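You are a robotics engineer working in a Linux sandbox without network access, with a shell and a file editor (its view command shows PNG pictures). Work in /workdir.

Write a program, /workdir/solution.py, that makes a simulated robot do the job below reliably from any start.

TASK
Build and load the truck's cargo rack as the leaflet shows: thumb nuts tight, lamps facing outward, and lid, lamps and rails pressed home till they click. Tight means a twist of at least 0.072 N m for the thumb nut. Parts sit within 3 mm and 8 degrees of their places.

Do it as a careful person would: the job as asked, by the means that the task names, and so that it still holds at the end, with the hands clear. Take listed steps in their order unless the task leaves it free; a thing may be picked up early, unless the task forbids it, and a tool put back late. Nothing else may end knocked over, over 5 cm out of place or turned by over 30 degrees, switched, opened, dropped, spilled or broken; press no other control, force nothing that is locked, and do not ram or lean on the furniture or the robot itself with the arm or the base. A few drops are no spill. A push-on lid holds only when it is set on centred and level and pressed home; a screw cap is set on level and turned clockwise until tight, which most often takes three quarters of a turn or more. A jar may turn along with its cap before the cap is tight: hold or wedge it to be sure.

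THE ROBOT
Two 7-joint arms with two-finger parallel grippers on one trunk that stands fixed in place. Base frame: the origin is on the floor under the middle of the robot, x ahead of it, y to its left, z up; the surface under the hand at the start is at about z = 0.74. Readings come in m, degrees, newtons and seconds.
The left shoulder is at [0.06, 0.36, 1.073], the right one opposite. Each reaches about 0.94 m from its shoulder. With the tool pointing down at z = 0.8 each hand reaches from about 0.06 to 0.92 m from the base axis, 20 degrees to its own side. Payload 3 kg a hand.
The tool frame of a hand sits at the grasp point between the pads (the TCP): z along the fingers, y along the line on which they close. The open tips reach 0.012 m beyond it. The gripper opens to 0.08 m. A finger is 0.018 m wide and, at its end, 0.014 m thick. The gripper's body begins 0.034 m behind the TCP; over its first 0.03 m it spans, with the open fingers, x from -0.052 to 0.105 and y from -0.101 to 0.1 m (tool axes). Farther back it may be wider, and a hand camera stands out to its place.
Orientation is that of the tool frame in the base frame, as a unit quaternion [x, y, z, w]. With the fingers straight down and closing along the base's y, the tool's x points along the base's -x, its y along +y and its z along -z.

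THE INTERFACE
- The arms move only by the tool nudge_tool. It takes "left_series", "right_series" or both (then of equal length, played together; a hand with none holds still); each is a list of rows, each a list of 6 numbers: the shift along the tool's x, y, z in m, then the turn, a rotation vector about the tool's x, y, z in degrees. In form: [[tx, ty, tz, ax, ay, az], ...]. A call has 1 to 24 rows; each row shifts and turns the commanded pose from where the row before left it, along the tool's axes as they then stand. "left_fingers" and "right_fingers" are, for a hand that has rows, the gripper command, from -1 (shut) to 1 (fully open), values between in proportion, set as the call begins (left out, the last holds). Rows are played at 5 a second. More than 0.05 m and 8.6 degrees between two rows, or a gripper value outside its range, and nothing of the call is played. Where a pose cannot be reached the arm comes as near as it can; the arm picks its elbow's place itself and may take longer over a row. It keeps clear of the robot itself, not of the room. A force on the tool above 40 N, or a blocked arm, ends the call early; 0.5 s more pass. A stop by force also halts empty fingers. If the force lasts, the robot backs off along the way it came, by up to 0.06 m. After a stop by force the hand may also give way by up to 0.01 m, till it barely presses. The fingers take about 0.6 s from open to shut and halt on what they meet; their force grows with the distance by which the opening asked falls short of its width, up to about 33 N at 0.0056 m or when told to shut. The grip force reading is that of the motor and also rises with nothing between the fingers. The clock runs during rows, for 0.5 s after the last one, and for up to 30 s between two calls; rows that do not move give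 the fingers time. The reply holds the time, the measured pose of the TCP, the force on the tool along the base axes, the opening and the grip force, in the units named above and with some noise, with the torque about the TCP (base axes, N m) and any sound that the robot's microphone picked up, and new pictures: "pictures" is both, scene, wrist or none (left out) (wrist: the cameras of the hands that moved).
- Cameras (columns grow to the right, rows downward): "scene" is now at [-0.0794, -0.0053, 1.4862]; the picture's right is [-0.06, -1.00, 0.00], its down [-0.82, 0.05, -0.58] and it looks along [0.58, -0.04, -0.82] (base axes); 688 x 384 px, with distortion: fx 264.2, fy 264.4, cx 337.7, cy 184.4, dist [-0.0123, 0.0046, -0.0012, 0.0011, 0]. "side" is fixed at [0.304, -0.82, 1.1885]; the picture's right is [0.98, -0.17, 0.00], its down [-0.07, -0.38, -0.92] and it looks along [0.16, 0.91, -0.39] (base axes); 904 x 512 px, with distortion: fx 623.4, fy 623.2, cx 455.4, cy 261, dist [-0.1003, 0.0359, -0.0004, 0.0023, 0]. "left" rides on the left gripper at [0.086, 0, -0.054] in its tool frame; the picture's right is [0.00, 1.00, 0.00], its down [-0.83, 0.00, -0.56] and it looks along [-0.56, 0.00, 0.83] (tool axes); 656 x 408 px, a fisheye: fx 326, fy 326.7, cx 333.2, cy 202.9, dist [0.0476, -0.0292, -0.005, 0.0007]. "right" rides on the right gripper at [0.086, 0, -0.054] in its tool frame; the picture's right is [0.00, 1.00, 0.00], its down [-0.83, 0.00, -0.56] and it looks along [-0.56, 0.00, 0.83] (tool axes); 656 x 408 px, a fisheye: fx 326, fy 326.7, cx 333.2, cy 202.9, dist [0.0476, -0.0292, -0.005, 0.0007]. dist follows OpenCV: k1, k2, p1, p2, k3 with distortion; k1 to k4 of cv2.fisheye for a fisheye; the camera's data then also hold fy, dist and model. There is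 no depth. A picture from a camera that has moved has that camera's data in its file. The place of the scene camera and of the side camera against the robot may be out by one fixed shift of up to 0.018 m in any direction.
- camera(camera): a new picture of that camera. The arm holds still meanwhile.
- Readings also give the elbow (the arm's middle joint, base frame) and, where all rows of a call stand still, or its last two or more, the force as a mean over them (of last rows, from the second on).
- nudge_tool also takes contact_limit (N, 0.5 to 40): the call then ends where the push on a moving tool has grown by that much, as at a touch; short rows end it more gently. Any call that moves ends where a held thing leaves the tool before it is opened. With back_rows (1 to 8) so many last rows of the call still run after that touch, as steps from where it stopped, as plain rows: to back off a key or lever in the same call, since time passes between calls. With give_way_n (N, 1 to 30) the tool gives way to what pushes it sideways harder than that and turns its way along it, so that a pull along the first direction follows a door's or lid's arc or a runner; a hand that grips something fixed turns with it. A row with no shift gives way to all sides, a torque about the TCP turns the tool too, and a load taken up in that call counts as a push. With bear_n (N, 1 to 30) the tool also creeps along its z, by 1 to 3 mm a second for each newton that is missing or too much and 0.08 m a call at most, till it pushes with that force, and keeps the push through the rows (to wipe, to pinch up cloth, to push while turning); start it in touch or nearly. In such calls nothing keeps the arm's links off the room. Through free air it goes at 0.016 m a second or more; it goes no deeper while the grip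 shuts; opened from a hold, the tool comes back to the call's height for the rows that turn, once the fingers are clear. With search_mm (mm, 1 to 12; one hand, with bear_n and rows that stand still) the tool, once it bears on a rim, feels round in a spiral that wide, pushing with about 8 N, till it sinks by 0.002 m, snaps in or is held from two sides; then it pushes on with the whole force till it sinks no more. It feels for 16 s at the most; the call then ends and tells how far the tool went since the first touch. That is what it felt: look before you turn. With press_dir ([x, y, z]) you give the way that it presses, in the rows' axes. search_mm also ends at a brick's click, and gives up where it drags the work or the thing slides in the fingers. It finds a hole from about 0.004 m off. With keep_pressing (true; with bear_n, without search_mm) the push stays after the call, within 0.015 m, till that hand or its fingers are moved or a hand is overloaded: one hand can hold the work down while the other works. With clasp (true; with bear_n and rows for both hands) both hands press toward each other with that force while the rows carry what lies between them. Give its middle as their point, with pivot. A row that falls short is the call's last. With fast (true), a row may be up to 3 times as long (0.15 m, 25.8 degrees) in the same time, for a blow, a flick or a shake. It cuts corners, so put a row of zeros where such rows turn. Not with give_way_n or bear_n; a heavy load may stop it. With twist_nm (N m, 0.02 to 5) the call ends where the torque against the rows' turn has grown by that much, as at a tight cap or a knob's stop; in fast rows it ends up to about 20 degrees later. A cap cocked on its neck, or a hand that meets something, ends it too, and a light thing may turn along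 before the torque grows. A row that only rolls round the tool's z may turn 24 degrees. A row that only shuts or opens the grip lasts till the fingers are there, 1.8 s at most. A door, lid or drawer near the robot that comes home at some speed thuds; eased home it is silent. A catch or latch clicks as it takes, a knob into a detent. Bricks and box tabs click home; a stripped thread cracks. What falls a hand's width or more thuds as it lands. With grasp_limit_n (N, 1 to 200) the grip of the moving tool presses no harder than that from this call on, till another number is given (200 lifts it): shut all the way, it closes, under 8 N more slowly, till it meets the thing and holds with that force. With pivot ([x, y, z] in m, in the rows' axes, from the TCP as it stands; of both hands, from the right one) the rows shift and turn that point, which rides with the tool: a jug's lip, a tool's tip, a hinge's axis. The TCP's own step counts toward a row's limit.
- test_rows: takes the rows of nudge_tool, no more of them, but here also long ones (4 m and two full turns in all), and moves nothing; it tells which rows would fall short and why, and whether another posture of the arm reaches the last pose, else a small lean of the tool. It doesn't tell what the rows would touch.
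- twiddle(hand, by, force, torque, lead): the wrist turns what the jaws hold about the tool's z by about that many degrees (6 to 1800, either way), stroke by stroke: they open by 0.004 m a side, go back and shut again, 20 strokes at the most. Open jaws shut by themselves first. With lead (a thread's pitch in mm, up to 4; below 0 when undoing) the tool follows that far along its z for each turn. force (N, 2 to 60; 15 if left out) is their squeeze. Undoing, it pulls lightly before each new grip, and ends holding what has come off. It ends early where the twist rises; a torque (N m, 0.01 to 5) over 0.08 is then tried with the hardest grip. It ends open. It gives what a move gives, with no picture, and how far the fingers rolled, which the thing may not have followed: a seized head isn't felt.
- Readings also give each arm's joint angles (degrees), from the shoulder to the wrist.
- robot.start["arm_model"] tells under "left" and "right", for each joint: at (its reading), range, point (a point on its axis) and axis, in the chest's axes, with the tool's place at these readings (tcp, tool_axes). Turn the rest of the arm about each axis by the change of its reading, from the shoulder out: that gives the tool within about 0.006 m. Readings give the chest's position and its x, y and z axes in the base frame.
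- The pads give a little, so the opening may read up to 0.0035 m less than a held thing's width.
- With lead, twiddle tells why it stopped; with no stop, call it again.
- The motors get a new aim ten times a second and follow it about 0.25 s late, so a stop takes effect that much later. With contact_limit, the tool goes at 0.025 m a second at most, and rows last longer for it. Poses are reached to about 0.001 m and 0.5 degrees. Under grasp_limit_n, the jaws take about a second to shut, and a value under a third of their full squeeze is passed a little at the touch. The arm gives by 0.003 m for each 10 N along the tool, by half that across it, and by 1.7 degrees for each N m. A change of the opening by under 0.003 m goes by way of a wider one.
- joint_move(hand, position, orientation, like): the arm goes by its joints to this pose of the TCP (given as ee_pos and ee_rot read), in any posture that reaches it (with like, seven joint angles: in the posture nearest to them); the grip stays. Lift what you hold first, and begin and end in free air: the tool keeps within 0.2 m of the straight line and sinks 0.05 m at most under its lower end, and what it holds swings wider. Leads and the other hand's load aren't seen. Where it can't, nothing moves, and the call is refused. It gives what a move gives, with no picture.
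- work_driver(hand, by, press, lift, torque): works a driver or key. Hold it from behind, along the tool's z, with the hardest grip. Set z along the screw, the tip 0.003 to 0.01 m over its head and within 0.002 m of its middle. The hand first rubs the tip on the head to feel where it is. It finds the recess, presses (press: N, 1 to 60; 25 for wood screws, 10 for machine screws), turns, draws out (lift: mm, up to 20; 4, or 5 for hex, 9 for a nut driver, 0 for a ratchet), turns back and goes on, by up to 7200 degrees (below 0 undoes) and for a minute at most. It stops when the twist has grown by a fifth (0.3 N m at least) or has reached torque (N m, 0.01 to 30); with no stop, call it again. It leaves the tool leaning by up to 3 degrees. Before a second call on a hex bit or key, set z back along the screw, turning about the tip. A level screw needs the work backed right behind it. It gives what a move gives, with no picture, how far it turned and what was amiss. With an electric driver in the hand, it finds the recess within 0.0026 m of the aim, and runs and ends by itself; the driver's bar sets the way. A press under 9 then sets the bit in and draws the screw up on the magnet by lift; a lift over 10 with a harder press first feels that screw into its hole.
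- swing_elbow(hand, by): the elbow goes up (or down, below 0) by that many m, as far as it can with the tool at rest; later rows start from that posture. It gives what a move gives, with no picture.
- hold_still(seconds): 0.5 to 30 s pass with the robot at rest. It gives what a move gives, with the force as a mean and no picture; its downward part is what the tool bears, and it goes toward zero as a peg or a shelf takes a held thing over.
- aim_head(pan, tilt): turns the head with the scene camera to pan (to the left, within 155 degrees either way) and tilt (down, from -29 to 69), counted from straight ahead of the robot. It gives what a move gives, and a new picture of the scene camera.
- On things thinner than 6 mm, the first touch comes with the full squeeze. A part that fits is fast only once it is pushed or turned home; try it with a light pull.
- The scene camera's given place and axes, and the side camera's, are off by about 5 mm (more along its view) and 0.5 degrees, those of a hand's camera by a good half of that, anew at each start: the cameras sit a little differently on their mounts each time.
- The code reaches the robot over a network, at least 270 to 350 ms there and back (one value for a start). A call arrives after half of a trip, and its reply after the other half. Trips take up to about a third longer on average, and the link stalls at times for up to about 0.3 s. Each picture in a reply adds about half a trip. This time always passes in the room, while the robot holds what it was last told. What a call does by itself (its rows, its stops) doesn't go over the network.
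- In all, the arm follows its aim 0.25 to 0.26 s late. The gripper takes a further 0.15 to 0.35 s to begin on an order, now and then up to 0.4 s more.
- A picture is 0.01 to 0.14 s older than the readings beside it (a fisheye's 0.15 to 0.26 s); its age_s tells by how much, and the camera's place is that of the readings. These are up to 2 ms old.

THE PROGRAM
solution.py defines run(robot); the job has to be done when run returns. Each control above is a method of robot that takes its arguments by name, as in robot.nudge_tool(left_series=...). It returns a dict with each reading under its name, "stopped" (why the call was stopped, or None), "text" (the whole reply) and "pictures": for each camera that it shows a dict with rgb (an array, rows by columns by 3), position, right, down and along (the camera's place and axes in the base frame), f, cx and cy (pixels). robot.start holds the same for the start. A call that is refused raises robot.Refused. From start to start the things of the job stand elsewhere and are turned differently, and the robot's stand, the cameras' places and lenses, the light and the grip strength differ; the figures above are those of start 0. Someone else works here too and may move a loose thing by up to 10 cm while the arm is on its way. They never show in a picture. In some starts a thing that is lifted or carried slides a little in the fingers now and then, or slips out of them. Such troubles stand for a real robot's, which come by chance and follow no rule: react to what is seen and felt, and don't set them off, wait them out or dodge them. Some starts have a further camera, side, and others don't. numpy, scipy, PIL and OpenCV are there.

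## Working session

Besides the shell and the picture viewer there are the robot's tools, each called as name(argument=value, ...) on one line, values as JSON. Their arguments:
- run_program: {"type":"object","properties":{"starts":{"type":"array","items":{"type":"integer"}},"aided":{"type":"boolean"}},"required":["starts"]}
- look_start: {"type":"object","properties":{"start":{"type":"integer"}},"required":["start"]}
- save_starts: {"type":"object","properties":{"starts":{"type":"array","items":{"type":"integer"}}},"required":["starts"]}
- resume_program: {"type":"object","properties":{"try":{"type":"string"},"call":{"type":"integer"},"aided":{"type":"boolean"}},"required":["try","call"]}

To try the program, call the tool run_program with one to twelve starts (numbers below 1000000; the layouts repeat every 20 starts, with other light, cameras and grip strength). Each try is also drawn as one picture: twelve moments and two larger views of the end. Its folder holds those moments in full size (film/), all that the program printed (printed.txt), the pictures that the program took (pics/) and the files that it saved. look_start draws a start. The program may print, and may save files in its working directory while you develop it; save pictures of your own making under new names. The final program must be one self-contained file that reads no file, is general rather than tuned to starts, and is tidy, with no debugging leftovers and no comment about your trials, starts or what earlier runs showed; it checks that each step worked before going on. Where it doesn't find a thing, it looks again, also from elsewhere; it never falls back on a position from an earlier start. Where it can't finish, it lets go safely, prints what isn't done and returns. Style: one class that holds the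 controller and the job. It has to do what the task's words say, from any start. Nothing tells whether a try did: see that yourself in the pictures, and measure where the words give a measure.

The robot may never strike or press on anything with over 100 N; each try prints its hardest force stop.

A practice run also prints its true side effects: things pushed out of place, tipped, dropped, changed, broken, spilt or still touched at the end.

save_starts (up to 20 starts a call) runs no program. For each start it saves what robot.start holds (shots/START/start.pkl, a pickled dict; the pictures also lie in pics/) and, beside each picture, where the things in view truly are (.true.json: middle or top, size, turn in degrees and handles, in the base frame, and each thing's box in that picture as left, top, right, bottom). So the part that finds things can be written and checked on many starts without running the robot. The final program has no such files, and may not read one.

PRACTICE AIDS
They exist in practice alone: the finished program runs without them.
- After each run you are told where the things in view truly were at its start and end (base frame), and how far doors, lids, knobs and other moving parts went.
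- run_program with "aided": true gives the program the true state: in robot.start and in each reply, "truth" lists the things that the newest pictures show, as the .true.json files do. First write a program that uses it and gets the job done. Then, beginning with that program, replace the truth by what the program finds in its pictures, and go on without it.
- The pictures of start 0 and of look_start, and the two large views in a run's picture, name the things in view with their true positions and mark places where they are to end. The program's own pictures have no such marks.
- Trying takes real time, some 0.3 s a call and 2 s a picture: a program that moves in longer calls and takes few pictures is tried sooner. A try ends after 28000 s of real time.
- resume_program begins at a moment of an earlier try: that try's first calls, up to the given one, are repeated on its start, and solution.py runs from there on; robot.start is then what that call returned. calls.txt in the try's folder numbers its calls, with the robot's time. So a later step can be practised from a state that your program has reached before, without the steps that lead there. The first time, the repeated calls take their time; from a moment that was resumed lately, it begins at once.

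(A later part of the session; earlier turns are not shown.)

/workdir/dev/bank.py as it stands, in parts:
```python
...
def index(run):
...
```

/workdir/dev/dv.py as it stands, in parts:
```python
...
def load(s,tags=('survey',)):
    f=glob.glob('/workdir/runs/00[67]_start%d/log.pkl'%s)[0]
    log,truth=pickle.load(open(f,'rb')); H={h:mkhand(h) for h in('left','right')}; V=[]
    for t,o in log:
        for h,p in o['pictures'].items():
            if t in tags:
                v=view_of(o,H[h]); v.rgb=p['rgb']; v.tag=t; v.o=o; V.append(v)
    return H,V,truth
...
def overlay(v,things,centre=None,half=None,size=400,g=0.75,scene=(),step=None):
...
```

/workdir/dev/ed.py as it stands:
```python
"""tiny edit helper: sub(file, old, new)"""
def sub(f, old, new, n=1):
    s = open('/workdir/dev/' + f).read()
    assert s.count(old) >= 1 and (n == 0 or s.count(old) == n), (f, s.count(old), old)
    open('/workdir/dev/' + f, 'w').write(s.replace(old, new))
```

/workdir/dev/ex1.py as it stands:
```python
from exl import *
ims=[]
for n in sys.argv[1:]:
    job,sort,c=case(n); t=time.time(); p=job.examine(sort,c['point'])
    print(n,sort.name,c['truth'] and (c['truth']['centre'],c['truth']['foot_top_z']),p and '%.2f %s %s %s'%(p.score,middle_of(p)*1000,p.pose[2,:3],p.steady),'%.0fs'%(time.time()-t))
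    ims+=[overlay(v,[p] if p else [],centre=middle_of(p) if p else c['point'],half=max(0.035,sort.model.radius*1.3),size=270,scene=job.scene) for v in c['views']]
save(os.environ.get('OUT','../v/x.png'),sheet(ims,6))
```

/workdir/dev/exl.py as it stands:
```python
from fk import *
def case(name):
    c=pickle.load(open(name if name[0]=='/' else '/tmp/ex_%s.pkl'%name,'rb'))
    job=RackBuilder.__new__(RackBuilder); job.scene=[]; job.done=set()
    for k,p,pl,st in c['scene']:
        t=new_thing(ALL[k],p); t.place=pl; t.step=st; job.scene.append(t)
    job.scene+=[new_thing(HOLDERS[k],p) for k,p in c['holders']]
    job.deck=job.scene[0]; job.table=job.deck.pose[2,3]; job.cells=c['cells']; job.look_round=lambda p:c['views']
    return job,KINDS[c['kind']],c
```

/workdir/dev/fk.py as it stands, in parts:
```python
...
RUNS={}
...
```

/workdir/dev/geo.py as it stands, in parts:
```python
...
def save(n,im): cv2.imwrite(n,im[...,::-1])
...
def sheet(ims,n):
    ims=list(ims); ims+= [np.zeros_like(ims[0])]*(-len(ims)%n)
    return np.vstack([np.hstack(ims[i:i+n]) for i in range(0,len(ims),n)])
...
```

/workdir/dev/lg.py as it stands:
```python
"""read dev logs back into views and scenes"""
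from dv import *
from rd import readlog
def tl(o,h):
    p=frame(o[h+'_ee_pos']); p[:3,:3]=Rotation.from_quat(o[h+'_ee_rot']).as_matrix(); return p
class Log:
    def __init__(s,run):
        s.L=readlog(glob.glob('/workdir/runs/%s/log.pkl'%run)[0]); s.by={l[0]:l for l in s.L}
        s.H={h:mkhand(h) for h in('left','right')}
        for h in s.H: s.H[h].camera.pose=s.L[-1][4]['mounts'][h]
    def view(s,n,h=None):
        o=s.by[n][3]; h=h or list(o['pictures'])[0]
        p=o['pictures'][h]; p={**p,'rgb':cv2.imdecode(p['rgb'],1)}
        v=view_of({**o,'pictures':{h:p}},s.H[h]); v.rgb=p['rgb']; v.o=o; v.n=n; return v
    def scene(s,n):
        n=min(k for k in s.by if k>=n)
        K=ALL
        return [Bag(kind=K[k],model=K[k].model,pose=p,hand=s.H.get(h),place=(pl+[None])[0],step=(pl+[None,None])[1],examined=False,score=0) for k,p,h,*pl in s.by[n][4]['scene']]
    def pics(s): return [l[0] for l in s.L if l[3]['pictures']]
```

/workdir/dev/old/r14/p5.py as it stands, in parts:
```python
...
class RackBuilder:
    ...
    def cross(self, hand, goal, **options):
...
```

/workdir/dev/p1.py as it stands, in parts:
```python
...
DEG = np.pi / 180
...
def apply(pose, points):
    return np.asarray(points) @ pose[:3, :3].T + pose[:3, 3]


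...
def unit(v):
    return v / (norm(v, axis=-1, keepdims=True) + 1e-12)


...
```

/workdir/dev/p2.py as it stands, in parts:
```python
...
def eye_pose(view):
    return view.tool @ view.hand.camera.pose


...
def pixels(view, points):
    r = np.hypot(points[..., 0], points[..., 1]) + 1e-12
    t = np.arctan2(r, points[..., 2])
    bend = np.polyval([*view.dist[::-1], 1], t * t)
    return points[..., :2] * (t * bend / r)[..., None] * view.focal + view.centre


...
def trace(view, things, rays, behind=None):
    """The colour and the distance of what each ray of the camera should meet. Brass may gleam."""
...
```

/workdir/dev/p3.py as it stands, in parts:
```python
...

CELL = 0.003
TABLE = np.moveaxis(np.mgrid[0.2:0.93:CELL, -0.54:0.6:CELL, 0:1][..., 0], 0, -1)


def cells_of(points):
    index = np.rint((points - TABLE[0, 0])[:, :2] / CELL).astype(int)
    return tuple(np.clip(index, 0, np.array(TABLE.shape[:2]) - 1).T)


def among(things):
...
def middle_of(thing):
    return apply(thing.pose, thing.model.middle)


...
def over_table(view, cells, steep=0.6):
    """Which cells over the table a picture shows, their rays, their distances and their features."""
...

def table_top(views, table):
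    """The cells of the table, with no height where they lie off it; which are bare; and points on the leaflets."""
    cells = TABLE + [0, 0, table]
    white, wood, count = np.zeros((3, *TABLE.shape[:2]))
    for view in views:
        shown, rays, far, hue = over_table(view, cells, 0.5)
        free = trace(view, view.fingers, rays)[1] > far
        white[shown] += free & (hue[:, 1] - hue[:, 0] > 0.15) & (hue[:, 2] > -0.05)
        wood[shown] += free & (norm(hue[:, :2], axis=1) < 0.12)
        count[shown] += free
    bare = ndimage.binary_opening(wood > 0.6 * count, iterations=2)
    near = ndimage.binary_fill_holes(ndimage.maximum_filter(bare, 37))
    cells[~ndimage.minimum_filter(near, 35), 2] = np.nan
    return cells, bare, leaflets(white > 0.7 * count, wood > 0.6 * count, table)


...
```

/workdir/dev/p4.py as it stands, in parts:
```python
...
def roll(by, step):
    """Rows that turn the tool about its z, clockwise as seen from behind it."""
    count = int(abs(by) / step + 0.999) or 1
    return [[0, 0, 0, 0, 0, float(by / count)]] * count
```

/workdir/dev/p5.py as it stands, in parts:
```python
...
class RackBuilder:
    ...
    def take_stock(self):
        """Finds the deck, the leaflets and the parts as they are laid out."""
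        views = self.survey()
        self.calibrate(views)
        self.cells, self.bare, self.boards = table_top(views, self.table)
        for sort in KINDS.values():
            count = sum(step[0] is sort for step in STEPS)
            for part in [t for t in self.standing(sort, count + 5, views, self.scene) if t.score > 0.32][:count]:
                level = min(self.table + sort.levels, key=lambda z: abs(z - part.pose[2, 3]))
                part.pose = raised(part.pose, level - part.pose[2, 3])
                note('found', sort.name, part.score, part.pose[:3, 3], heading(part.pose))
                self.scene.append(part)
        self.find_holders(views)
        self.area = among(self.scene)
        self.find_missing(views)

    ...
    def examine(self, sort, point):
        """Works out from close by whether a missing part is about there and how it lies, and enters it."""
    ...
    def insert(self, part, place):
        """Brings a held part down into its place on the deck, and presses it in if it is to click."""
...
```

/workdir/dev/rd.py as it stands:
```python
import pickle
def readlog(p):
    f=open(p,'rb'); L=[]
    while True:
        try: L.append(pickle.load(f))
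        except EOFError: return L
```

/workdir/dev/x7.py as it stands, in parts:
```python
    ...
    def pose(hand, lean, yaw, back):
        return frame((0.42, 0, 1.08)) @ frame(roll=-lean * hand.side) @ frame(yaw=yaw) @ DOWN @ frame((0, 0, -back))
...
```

View /workdir/runs/019_start70/film.png

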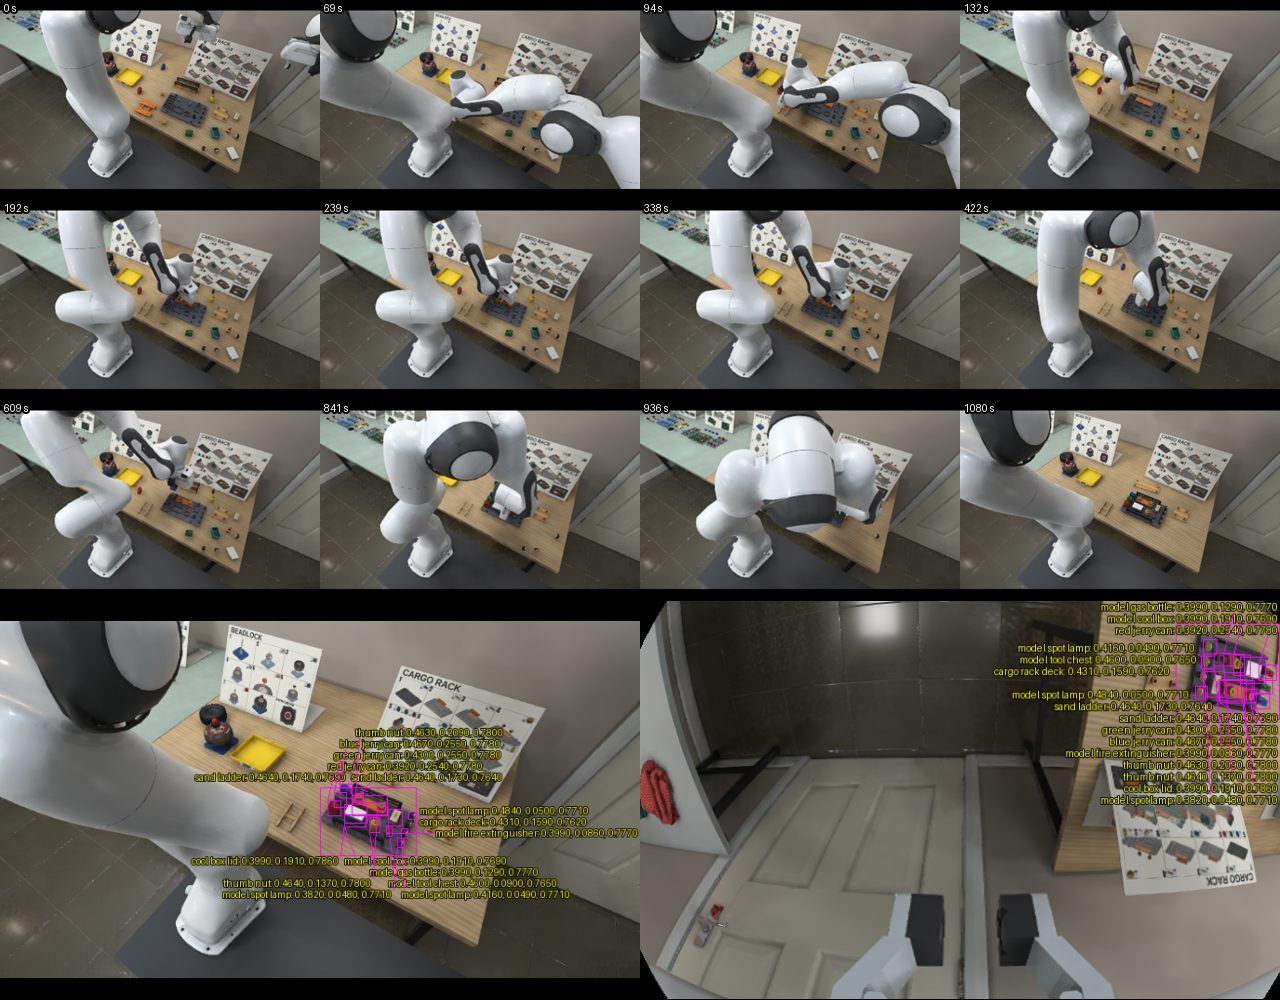

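```bash
cd /workdir/dev; export OMP_NUM_THREADS=1 OPENBLAS_NUM_THREADS=1; cat dv.py | head -60; cat fk.py
```

```text
"""dev helpers"""
import pickle,glob,sys,time
for f in ('p1','p2','p3','p4','p5'):
    try: exec(open('/workdir/dev/%s.py'%f).read())
    except FileNotFoundError: pass
from geo import save,sheet,label,gam
np.set_printoptions(precision=2,suppress=True,linewidth=200)
def mkhand(n): return Bag(name=n,camera=Bag(pose=MOUNT.copy()),wood=np.array([130,110,85.],np.float32))
def load(s,tags=('survey',)):
    f=glob.glob('/workdir/runs/00[67]_start%d/log.pkl'%s)[0]
    log,truth=pickle.load(open(f,'rb')); H={h:mkhand(h) for h in('left','right')}; V=[]
    for t,o in log:
        for h,p in o['pictures'].items():
            if t in tags:
                v=view_of(o,H[h]); v.rgb=p['rgb']; v.tag=t; v.o=o; V.append(v)
    return H,V,truth
STARTS=[0,1,2,3,105,106,108,112,113,115,117,119]
def overlay(v,things,centre=None,half=None,size=400,g=0.75,scene=(),step=None):
    C=eye_pose(v); P=[]
    for t in things:
        G=seen_pose(v,t); X,_=outline(t.model,inv(G)[:3,3],step or (half/22 if half else 0.002)); c=apply(G,X)
        P.append(c[trace(v,[*things,*scene],unit(c))[1]>norm(c,axis=1)-0.0008])
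    c=np.concatenate(P) if P else np.zeros((0,3))
    if half is None:
        k=size/656; im=cv2.resize(gam(v.rgb,g),None,fx=k,fy=k,interpolation=cv2.INTER_CUBIC); uv=(pixels(v,c)+.5)*k-.5
    else:
        o=apply(seen_pose(v,things[0]),things[0].model.middle) if centre is None else apply(inv(C),centre)
        a=unit(o); up=C[2,:3]; r=unit(np.cross(a,up)); d=np.cross(a,r)
        s=(np.arange(size)-size/2+.5)*2*half/size
        m=pixels(v,o+s[None,:,None]*r+s[:,None,None]*d).astype(np.float32)
        im=gam(cv2.remap(v.rgb,m[...,0],m[...,1],cv2.INTER_CUBIC),g)
        q=c*(norm(o)/(c@a))[:,None]; uv=np.c_[q@r,q@d]*size/2/half+size/2-.5
    for u in uv:
        if np.all(abs(u)<5000): cv2.circle(im,(int(u[0]*16),int(u[1]*16)),10,(0,255,0),-1,cv2.LINE_AA,4)
    return im

MODELS={'cargo rack deck':DECK,'sand ladder':LADDER,'red jerry can':CANS['red'],'green jerry can':CANS['green'],'blue jerry can':CANS['blue'],'model cool box':BOX,'model gas bottle':BOTTLE,'model fire extinguisher':EXTINGUISHER,'model tool chest':CHEST,'thumb nut':NUT,'cool box lid':LID,'model spot lamp':LAMP}
def from_truth(t): return Bag(name=t['name'],model=MODELS[t['name']],pose=frame((*t['centre'][:2],t['foot_top_z'][0]),t['yaw']),hand=None)
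ALL={**KINDS,'deck':PLATFORM,**{k.name:k for k in HOLDERS.values()}}
def note(*a): pass
"""offline job from the survey of a logged run (cached)"""
from lg import *
import os
def note(*a): pass
RUNS={}
for f in sorted(glob.glob('/workdir/runs/01[2-7]_start*/log.pkl'))+sorted(glob.glob('/workdir/runs/008_start*/log.pkl')):
    r=f.split('/')[-2]
    if r!='015_start10': RUNS.setdefault(int(r.split('start')[1])%20,r)
def mkjob(lay,fresh=False):
    run=RUNS[lay]; st=pickle.load(open('/workdir/shots/%d/start.pkl'%lay,'rb')); f='/tmp/job_%d.pkl'%lay
    class R:
        start=st; Refused=KeyError; n=0
        def nudge_tool(s,**kw):
            s.n+=1; o=L.by[s.n][3]
            return {**o,'pictures':{h:{**p,'rgb':cv2.imdecode(p['rgb'],1)} for h,p in o['pictures'].items()}}
    RackBuilder.take_stock.__globals__['note']=note
    job=RackBuilder(R())
    if fresh or not os.path.exists(f):
        L=Log(run); job.find_missing=lambda v:None; job.take_stock()
        pickle.dump((job.table,job.boards,job.bare,job.cells,[(t.kind.name,t.pose,t.score) for t in job.scene]),open(f,'wb'))
    job.table,job.boards,job.bare,job.cells,sc=pickle.load(open(f,'rb')); job.scene=[new_thing(ALL[k],p) for k,p,s in sc]; job.deck=job.scene[0]; job.area=among(job.scene)
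    return job
if __name__=='__main__':
    for lay in map(int,sys.argv[1:]):
        t=time.time(); job=mkjob(lay,True); print(lay,RUNS[lay],len(job.scene),[t.kind.name for t in job.scene if 'holder' in t.kind.name],'%.0f s'%(time.time()-t),flush=True)
```

```bash
cd /workdir/dev; export OMP_NUM_THREADS=1 OPENBLAS_NUM_THREADS=1; cat > /tmp/a.py <<'E'
import sys; sys.path.insert(0,'/workdir/dev')
from lg import *
L=Log('019_start70')
views=[L.view(n,h) for n in range(1,7) for h in('left','right')]
table=L.L[-1][4]['table']
cells,bare,boards=table_top(views,table)
ims=[]
for v in [L.view(1,'left'),L.view(2,'left'),L.view(3,'left'),L.view(153),L.view(154),L.view(171)]:
    im=gam(v.rgb,0.75).copy(); c=apply(inv(eye_pose(v)),boards); uv=pixels(v,c[c[:,2]>0])
    for u in uv[::3]:
        if np.all(abs(u)<2000): cv2.circle(im,(int(u[0]),int(u[1])),1,(0,255,0),-1)
    ims.append(im)
save('/workdir/v/x.png',sheet(ims,2))
low=boards[boards[:,2]<table+0.005]; print(low[::8])
E
python3 /tmp/a.py
```

```text
[[ 0.67 -0.13  0.74]
 [ 0.68 -0.1   0.74]
 [ 0.68 -0.03  0.74]
 [ 0.68 -0.06  0.74]
 [ 0.68  0.01  0.74]
 [ 0.68  0.08  0.74]
 [ 0.69  0.04  0.74]
 [ 0.69  0.11  0.74]
 [ 0.69  0.16  0.74]
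 [ 0.7   0.1   0.74]
 [ 0.7   0.17  0.74]
 [ 0.7   0.22  0.74]
 [ 0.7   0.21  0.74]
 [ 0.7   0.28  0.74]]
```

View /workdir/v/x.png

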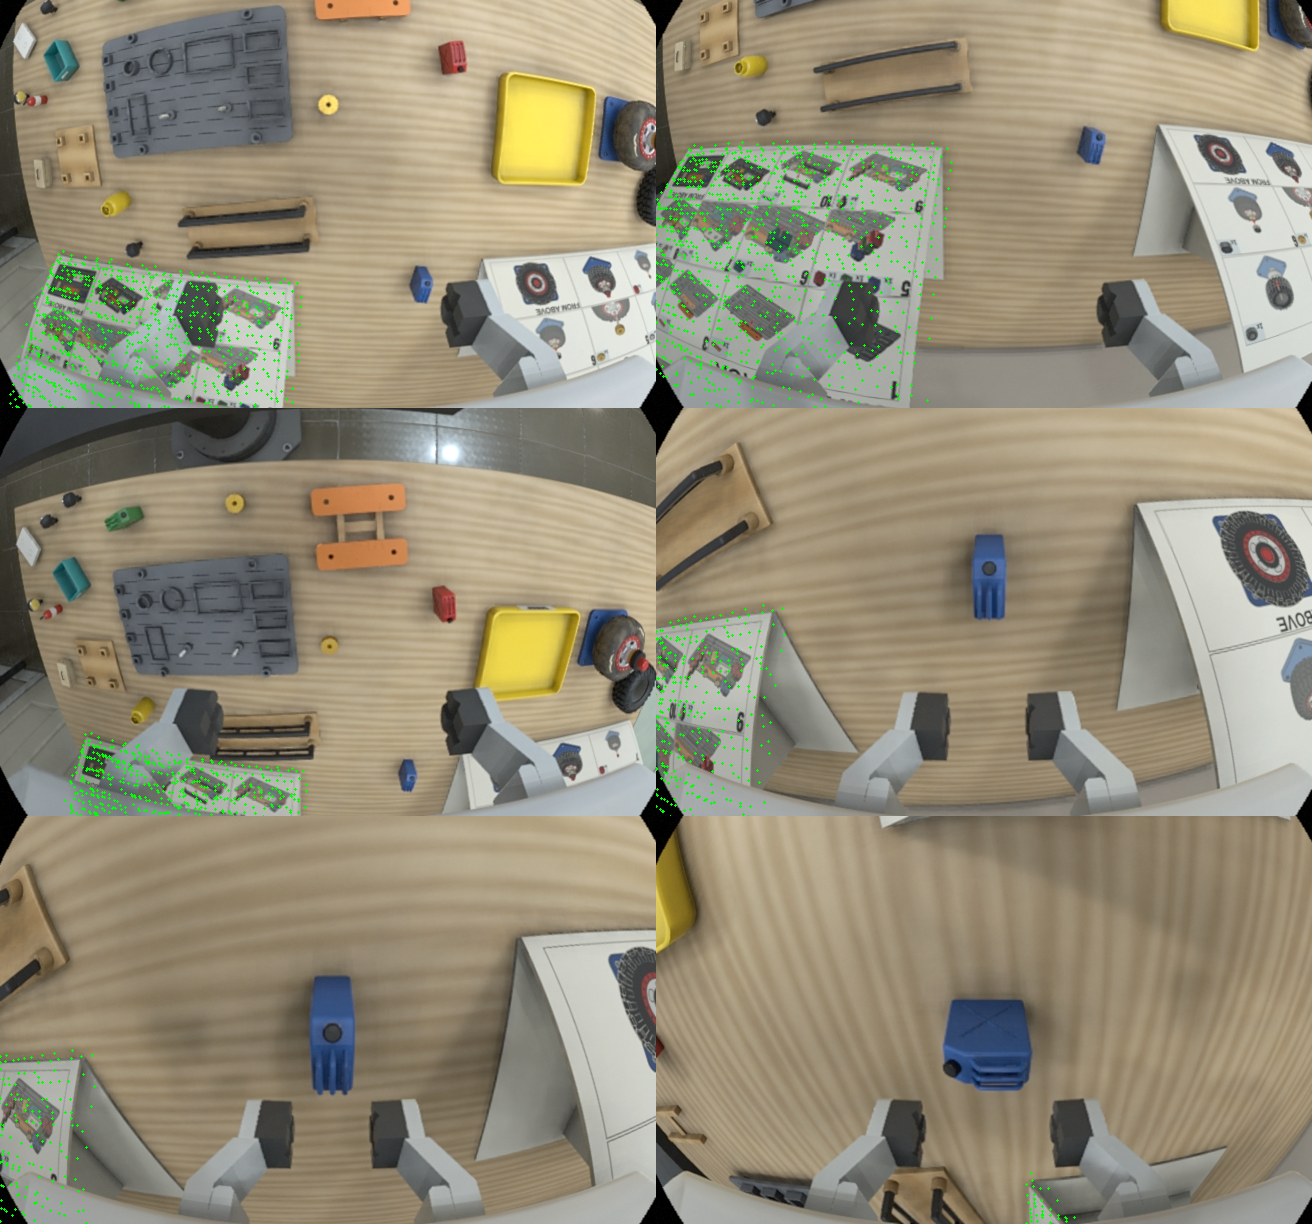

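```bash
cd /workdir/dev; export OMP_NUM_THREADS=1 OPENBLAS_NUM_THREADS=1; python3 - <<'E'
s=open('p3.py').read()
i=s.index('def table_top(views, table):')
s=s[:i]+'''def white_and_wood(views, cells):
    """Which cells look white in most pictures, and which like wood."""
    white, wood, count = np.zeros((3, *cells.shape[:2]))
    for view in views:
        shown, rays, far, hue = over_table(view, cells, 0.5)
        free = trace(view, view.fingers, rays)[1] > far
        white[shown] += free & (hue[:, 1] - hue[:, 0] > 0.15) & (hue[:, 2] > -0.05)
        wood[shown] += free & (norm(hue[:, :2], axis=1) < 0.12)
        count[shown] += free
    return white > 0.7 * count, wood > 0.6 * count


def table_top(views, table):
    """The cells of the table, with no height where they lie off it, and which of them are bare."""
    cells = TABLE + [0, 0, table]
    bare = ndimage.binary_opening(white_and_wood(views, cells)[1], iterations=2)
    near = ndimage.binary_fill_holes(ndimage.maximum_filter(bare, 37))
    cells[~ndimage.minimum_filter(near, 35), 2] = np.nan
    return cells, bare


def leaflets(views, table):
    """Points on the leaflets, which lean back from a line where white meets the wood."""
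    cells = grid(0.5, 0.95, -0.85, 0.85) + [0, 0, table]
    white, wood = white_and_wood(views, cells)
    foot = (np.roll(white, -2, 0) & np.roll(wood, 2, 0)).astype(np.uint8)
    lines = cv2.HoughLinesP(foot, 1, DEG, 25, minLineLength=int(0.12 / CELL), maxLineGap=int(0.06 / CELL))
    points = [np.zeros((0, 3))]
    for line in [] if lines is None else lines[:, 0]:
        a, b = sorted((cells[line[1], line[0]], cells[line[3], line[2]]), key=lambda end: end[1])
        along = unit(b - a)
        if along[1] > 0.6:
            slope = np.cross(along, [0, 0, 0.5]) + [0, 0, 0.87]
            s, t = np.meshgrid(np.arange(-0.01, norm(b - a) + 0.015, 0.01), np.arange(0, 0.33, 0.01))
            points.append(a + s.reshape(-1, 1) * along + t.reshape(-1, 1) * slope)
    return np.unique(np.round(np.concatenate(points) / 0.006), axis=0) * 0.006
'''
s=s.replace('''CELL = 0.003
TABLE = np.moveaxis(np.mgrid[0.2:0.93:CELL, -0.54:0.6:CELL, 0:1][..., 0], 0, -1)
''','''CELL = 0.003


def grid(near, far, right, left):
    return np.moveaxis(np.mgrid[near:far:CELL, right:left:CELL, 0:1][..., 0], 0, -1)


TABLE = grid(0.2, 0.93, -0.54, 0.6)
''')
open('p3.py','w').write(s)
from ed import sub
sub('p5.py',"        self.cells, self.bare, self.boards = table_top(views, self.table)\n","        self.cells, self.bare = table_top(views, self.table)\n        self.boards = leaflets(views, self.table)\n")
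E
cat > /tmp/a.py <<'E'
import sys; sys.path.insert(0,'/workdir/dev')
from fk import *
ims=[]
for lay in range(20):
    L=Log(RUNS[lay]); views=[L.view(n,h) for n in range(1,7) for h in('left','right')]
    table=L.L[-1][4]['table']
    boards=leaflets(views,table)
    cells=grid(0.15,0.98,-0.85,0.85)+[0,0,table]; tot=np.zeros((*cells.shape[:2],3)); cnt=np.zeros(cells.shape[:2])+1e-9
    for v in views:
        shown,rays,far,hue=over_table(v,cells,0.5); free=trace(v,v.fingers,rays)[1]>far
        uv=np.rint(pixels(v,rays)).astype(int); w=free/far**8
        tot[shown]+=v.rgb[uv[:,1],uv[:,0]]*w[:,None]; cnt[shown]+=w
    im=gam((tot/cnt[...,None]).astype(np.uint8),0.75).copy()
    for p in boards[boards[:,2]<table+0.006]: cv2.circle(im,(int((p[1]+0.85)/CELL),int((p[0]-0.15)/CELL)),2,(0,255,0),-1)
    im=np.ascontiguousarray(im[::-1,::-1]); cv2.putText(im,str(lay),(5,25),0,0.9,(255,0,0),2)
    ims.append(im)
save('/workdir/v/x.png',sheet(ims,3))
E
python3 /tmp/a.py
```

```text
(no output)
```

View /workdir/v/x.png

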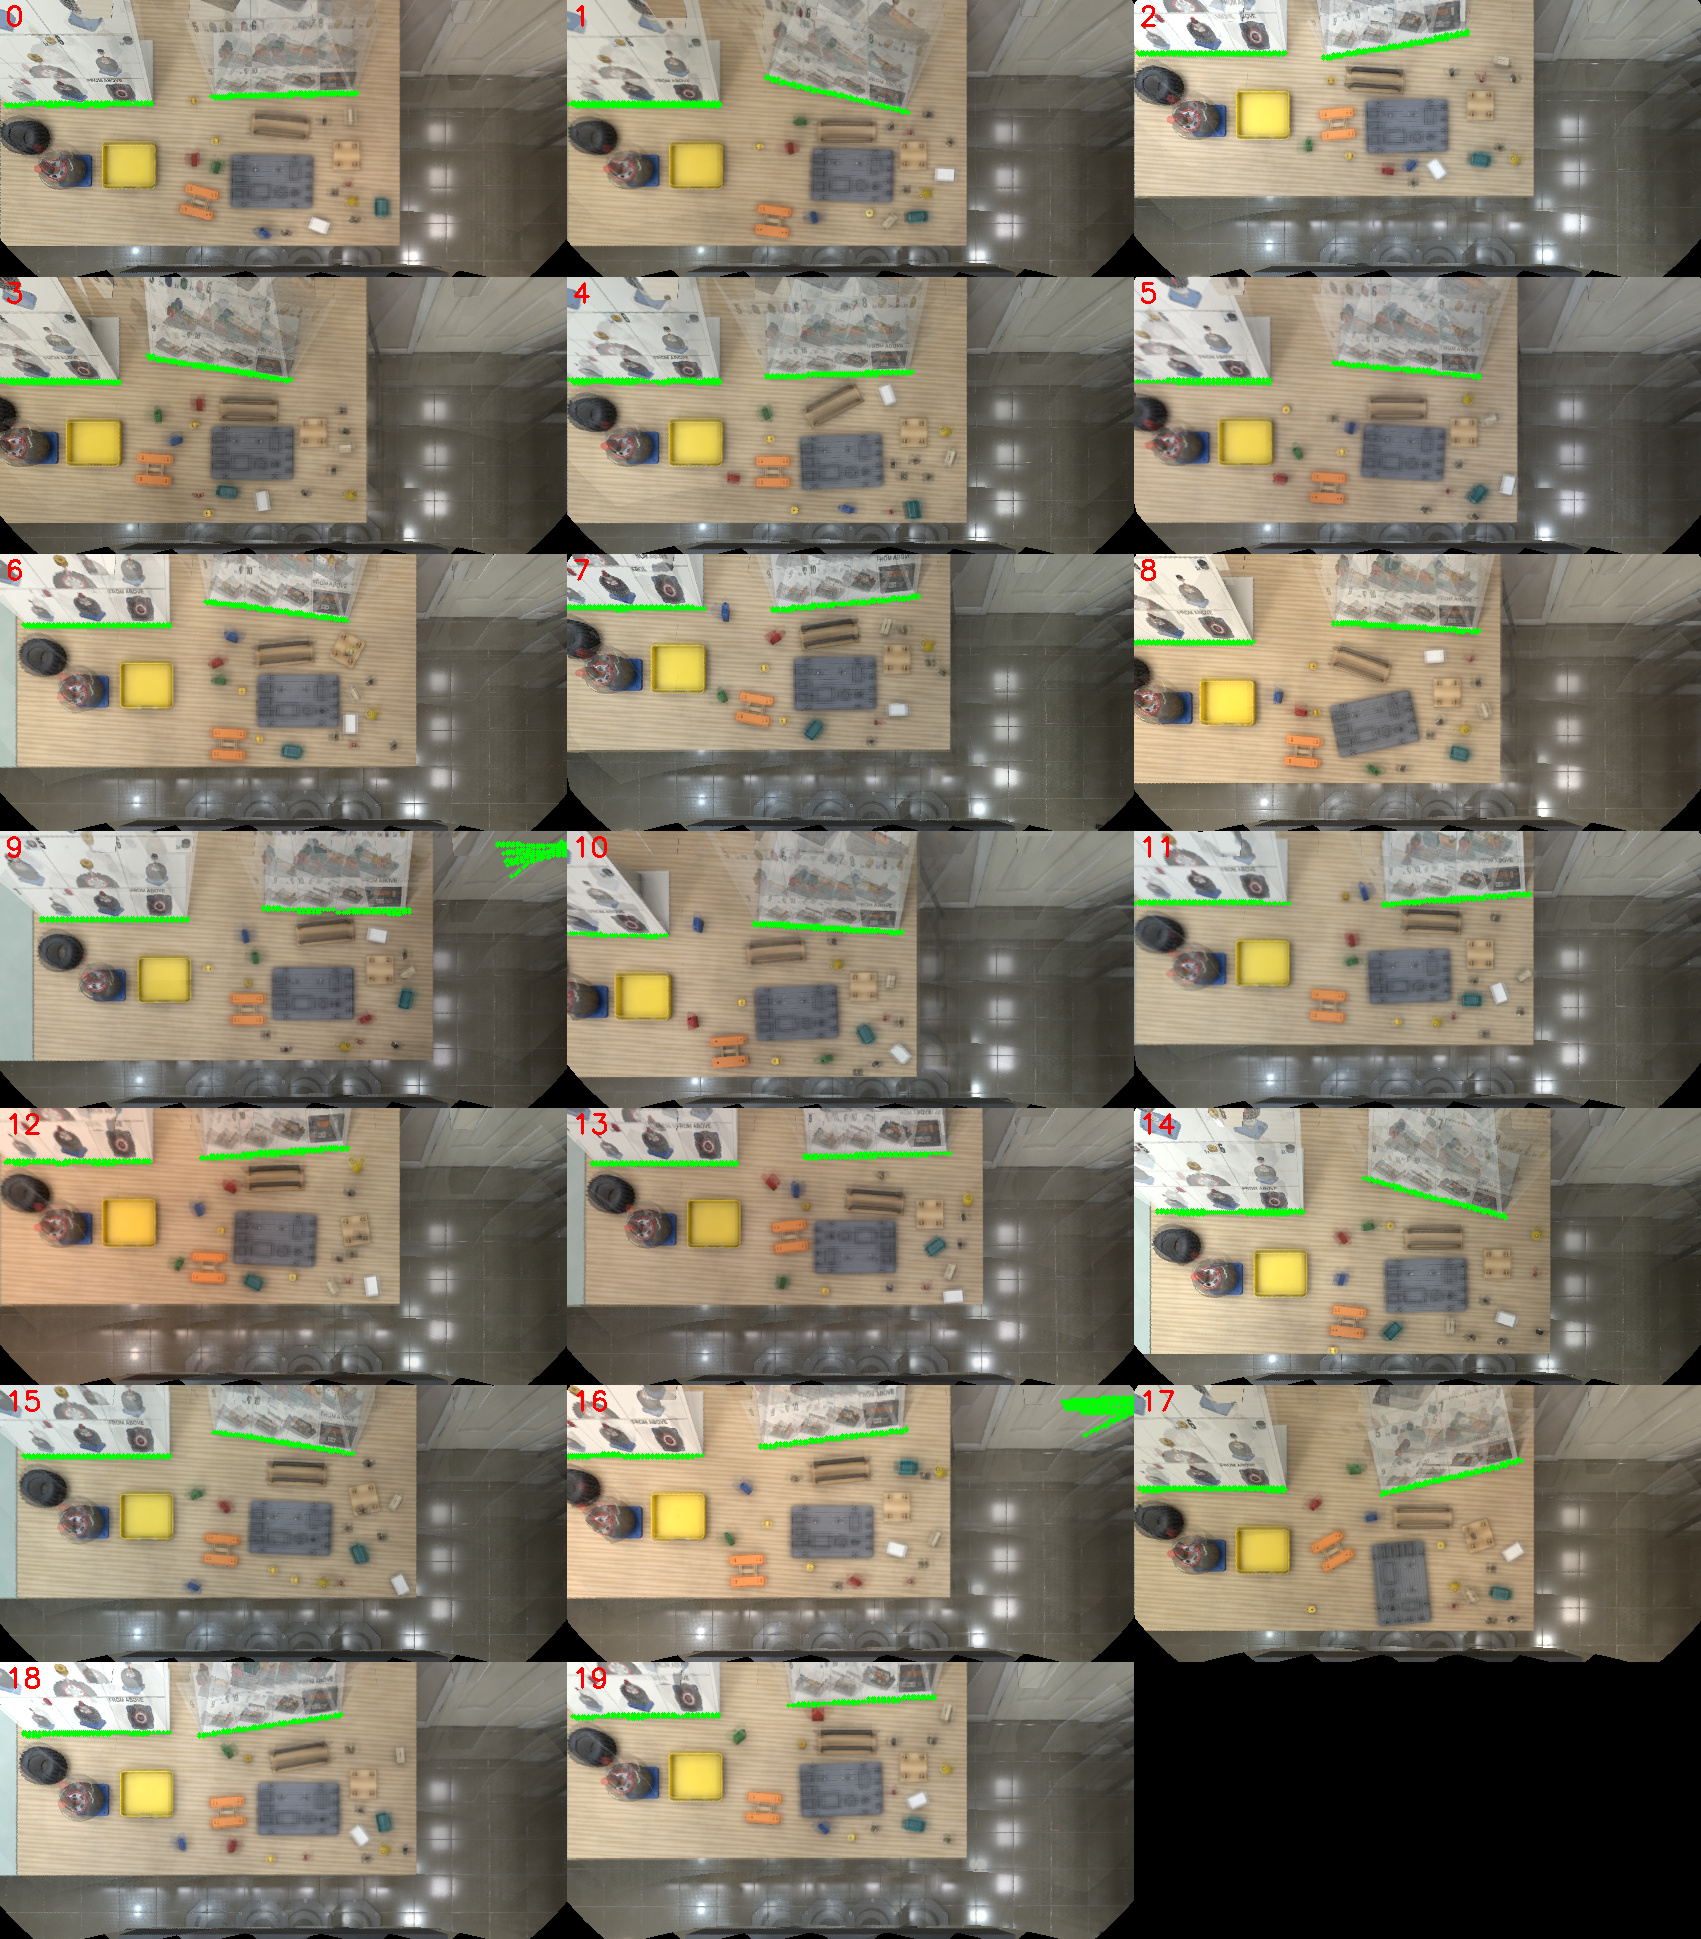

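```bash
cd /workdir/dev; export OMP_NUM_THREADS=1 OPENBLAS_NUM_THREADS=1; python3 - <<'E'
from ed import sub
sub('p3.py',"grid(0.5, 0.95, -0.85, 0.85)","grid(0.5, 0.95, -0.6, 0.85)")
E
ls /tmp/ex_*.pkl | sed 's/.*ex_//; s/.pkl//' | tr '\n' ' '; echo; time python3 ex1.py 017_start21_146 017_start23_215 017_start48_097 016_start54_010 017_start47_251 017_start48_343
```

```text
016_start46_010 016_start46_218 016_start46_232 016_start46_325 016_start50_104 016_start51_183 016_start54_010 016_start54_013 016_start54_016 016_start54_019 016_start54_022 016_start54_060 016_start54_065 016_start54_256 016_start57_105 016_start57_215 016_start57_243 016_start59_310 017_start20_042 017_start20_055 017_start20_068 017_start20_210 017_start20_231 017_start20_234 017_start20_238 017_start20_337 017_start20_351 017_start20_371 017_start20_561 017_start20_565 017_start20_680 017_start21_029 017_start21_088 017_start21_146 017_start21_162 017_start21_175 017_start21_253 017_start21_289 017_start21_347 017_start21_408 017_start22_041 017_start22_084 017_start22_116 017_start22_613 017_start22_631 017_start22_647 017_start22_709 017_start22_715 017_start22_731 017_start22_793 017_start22_850 017_start22_889 017_start23_052 017_start23_080 017_start23_215 017_start23_260 017_start23_280 017_start23_285 017_start23_376 017_start23_439 017_start23_497 017_start23_628 017_start23_656 017_start47_041 017_start47_056 017_start47_082 017_start47_098 017_start47_160 017_start47_193 017_start47_251 017_start47_254 017_start47_377 017_start47_392 017_start47_432 017_start47_467 017_start48_052 017_start48_097 017_start48_112 017_start48_131 017_start48_236 017_start48_286 017_start48_343 
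017_start21_146 red can ([0.394, 0.131, 0.758], [0.74, 0.776]) 0.37 [392.82 136.5  755.02] [ 0.    0.91 -0.42] False 15s
017_start23_215 green can ([0.423, 0.129, 0.767], [0.754, 0.78]) 0.34 [421.11 132.25 765.32] [0.2  0.97 0.14] False 22s
017_start48_097 green can ([0.437, 0.096, 0.771], [0.763, 0.78]) 0.34 [434.42  90.36 771.12] [ 0.    1.   -0.02] False 19s
016_start54_010 thumb nut None 0.33 [425.51 469.23 752.48] [-0.05  0.   -1.  ] False 10s
017_start47_251 cool box None None 18s
017_start48_343 lamp ([0.508, 0.022, 0.771], [0.754, 0.788]) 0.45 [472.97 -10.13 757.64] [-0.  0.  1.] True 26s
real	1m50.207s
user	1m48.529s
sys	0m1.608s
```

View /workdir/v/x.png

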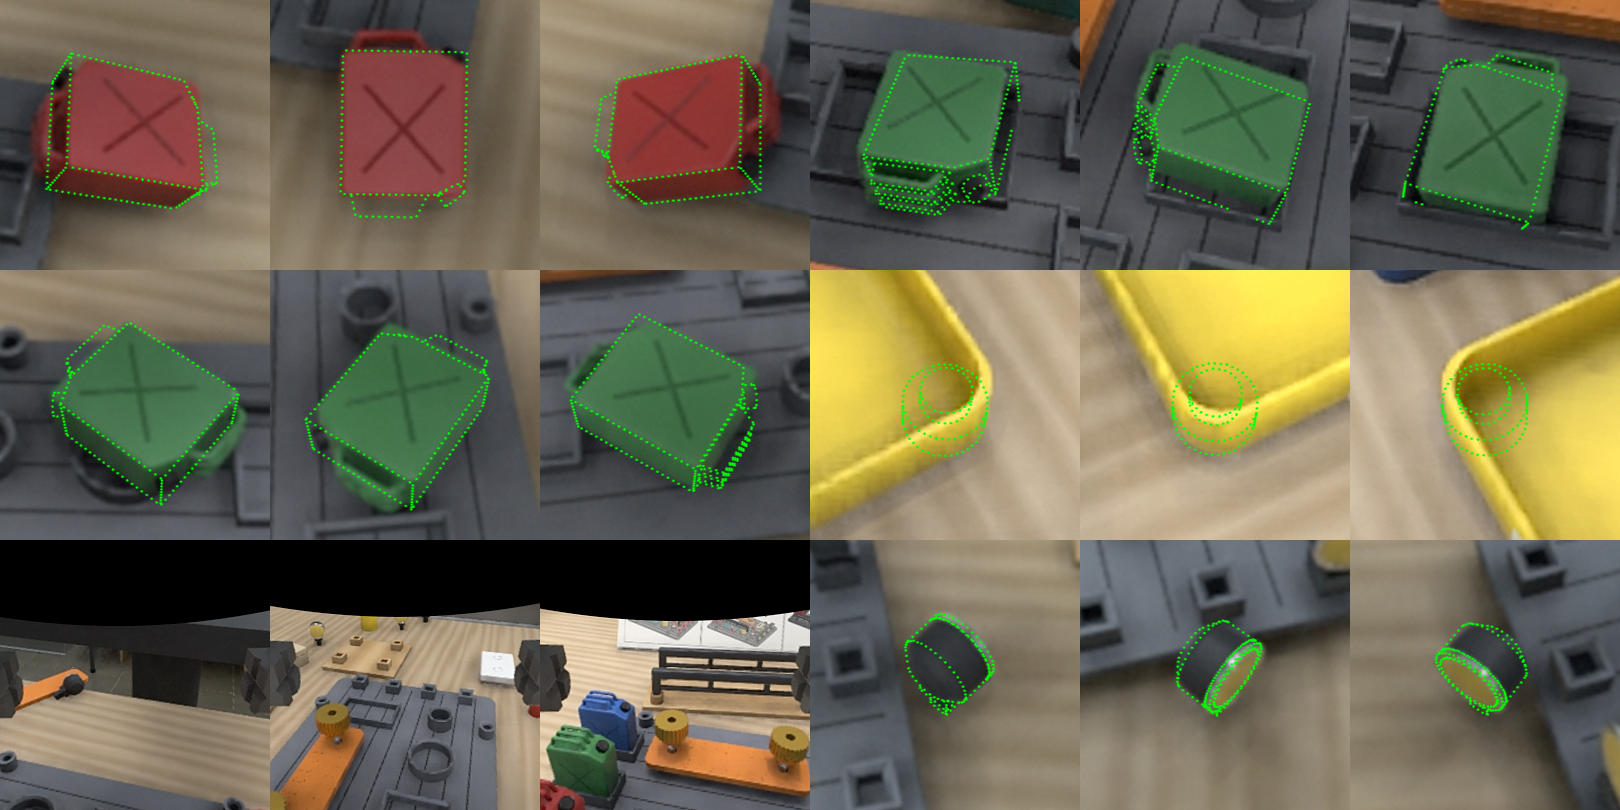

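```bash
cd /workdir/dev; export OMP_NUM_THREADS=1 OPENBLAS_NUM_THREADS=1; cat > /tmp/a.py <<'E'
import sys; sys.path.insert(0,'/workdir/dev')
from exl import *
import glob
for f in sorted(glob.glob('/tmp/ex_*.pkl')):
    c=pickle.load(open(f,'rb'))
    if 'can' in c['kind']: print(f[8:-4],c['kind'],c['truth'] and (c['truth']['centre'],c['truth']['foot_top_z']))
E
python3 /tmp/a.py
```

```text
016_start51_183 blue can ([0.781, 0.215, 0.764], [0.74, 0.788])
016_start57_215 red can ([0.392, 0.185, 0.748], [0.74, 0.757])
016_start57_243 red can ([0.305, 0.317, 0.764], [0.74, 0.788])
017_start20_055 blue can ([0.281, 0.059, 0.764], [0.74, 0.788])
017_start21_146 red can ([0.394, 0.131, 0.758], [0.74, 0.776])
017_start21_162 red can ([0.532, 0.178, 0.764], [0.74, 0.788])
017_start21_175 red can ([0.536, 0.271, 0.758], [0.74, 0.775])
017_start22_613 blue can None
017_start22_631 blue can None
017_start22_647 blue can None
017_start23_080 red can ([0.535, 0.264, 0.764], [0.74, 0.788])
017_start23_215 green can ([0.423, 0.129, 0.767], [0.754, 0.78])
017_start23_260 green can ([0.486, 0.321, 0.764], [0.74, 0.788])
017_start23_280 green can ([0.524, 0.242, 0.748], [0.74, 0.757])
017_start23_285 red can ([0.555, 0.279, 0.764], [0.74, 0.788])
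017_start47_193 blue can ([0.791, 0.37, 0.764], [0.74, 0.788])
017_start48_097 green can ([0.437, 0.096, 0.771], [0.763, 0.78])
017_start48_112 green can ([0.581, 0.433, 0.748], [0.74, 0.757])
017_start48_131 green can ([0.581, 0.433, 0.748], [0.74, 0.757])
```

```bash
cd /workdir/dev; export OMP_NUM_THREADS=1 OPENBLAS_NUM_THREADS=1; cat > /tmp/a.py <<'E'
import sys; sys.path.insert(0,'/workdir/dev')
from exl import *
ims=[]; out={}
for n in ['016_start57_215','017_start23_280','017_start48_112','017_start20_055']:
    job,sort,c=case(n); p=job.examine(sort,c['point']); print(n,p.score,p.pose[2,:3]); out[n]=p.pose
    for v in c['views']:
        ims+=[overlay(v,[p],centre=middle_of(p),half=0.031,size=420,scene=job.scene)]
pickle.dump(out,open('/tmp/canposes.pkl','wb'))
save('/workdir/v/x.png',sheet(ims,3))
E
python3 /tmp/a.py
```

```text
016_start57_215 0.6550327944783171 [-0. -1. -0.]
017_start23_280 0.4199840683249606 [-0. -1. -0.]
017_start48_112 0.5478223703410932 [-0.  1. -0.]
017_start20_055 0.5897593495187206 [ 0. -0.  1.]
```

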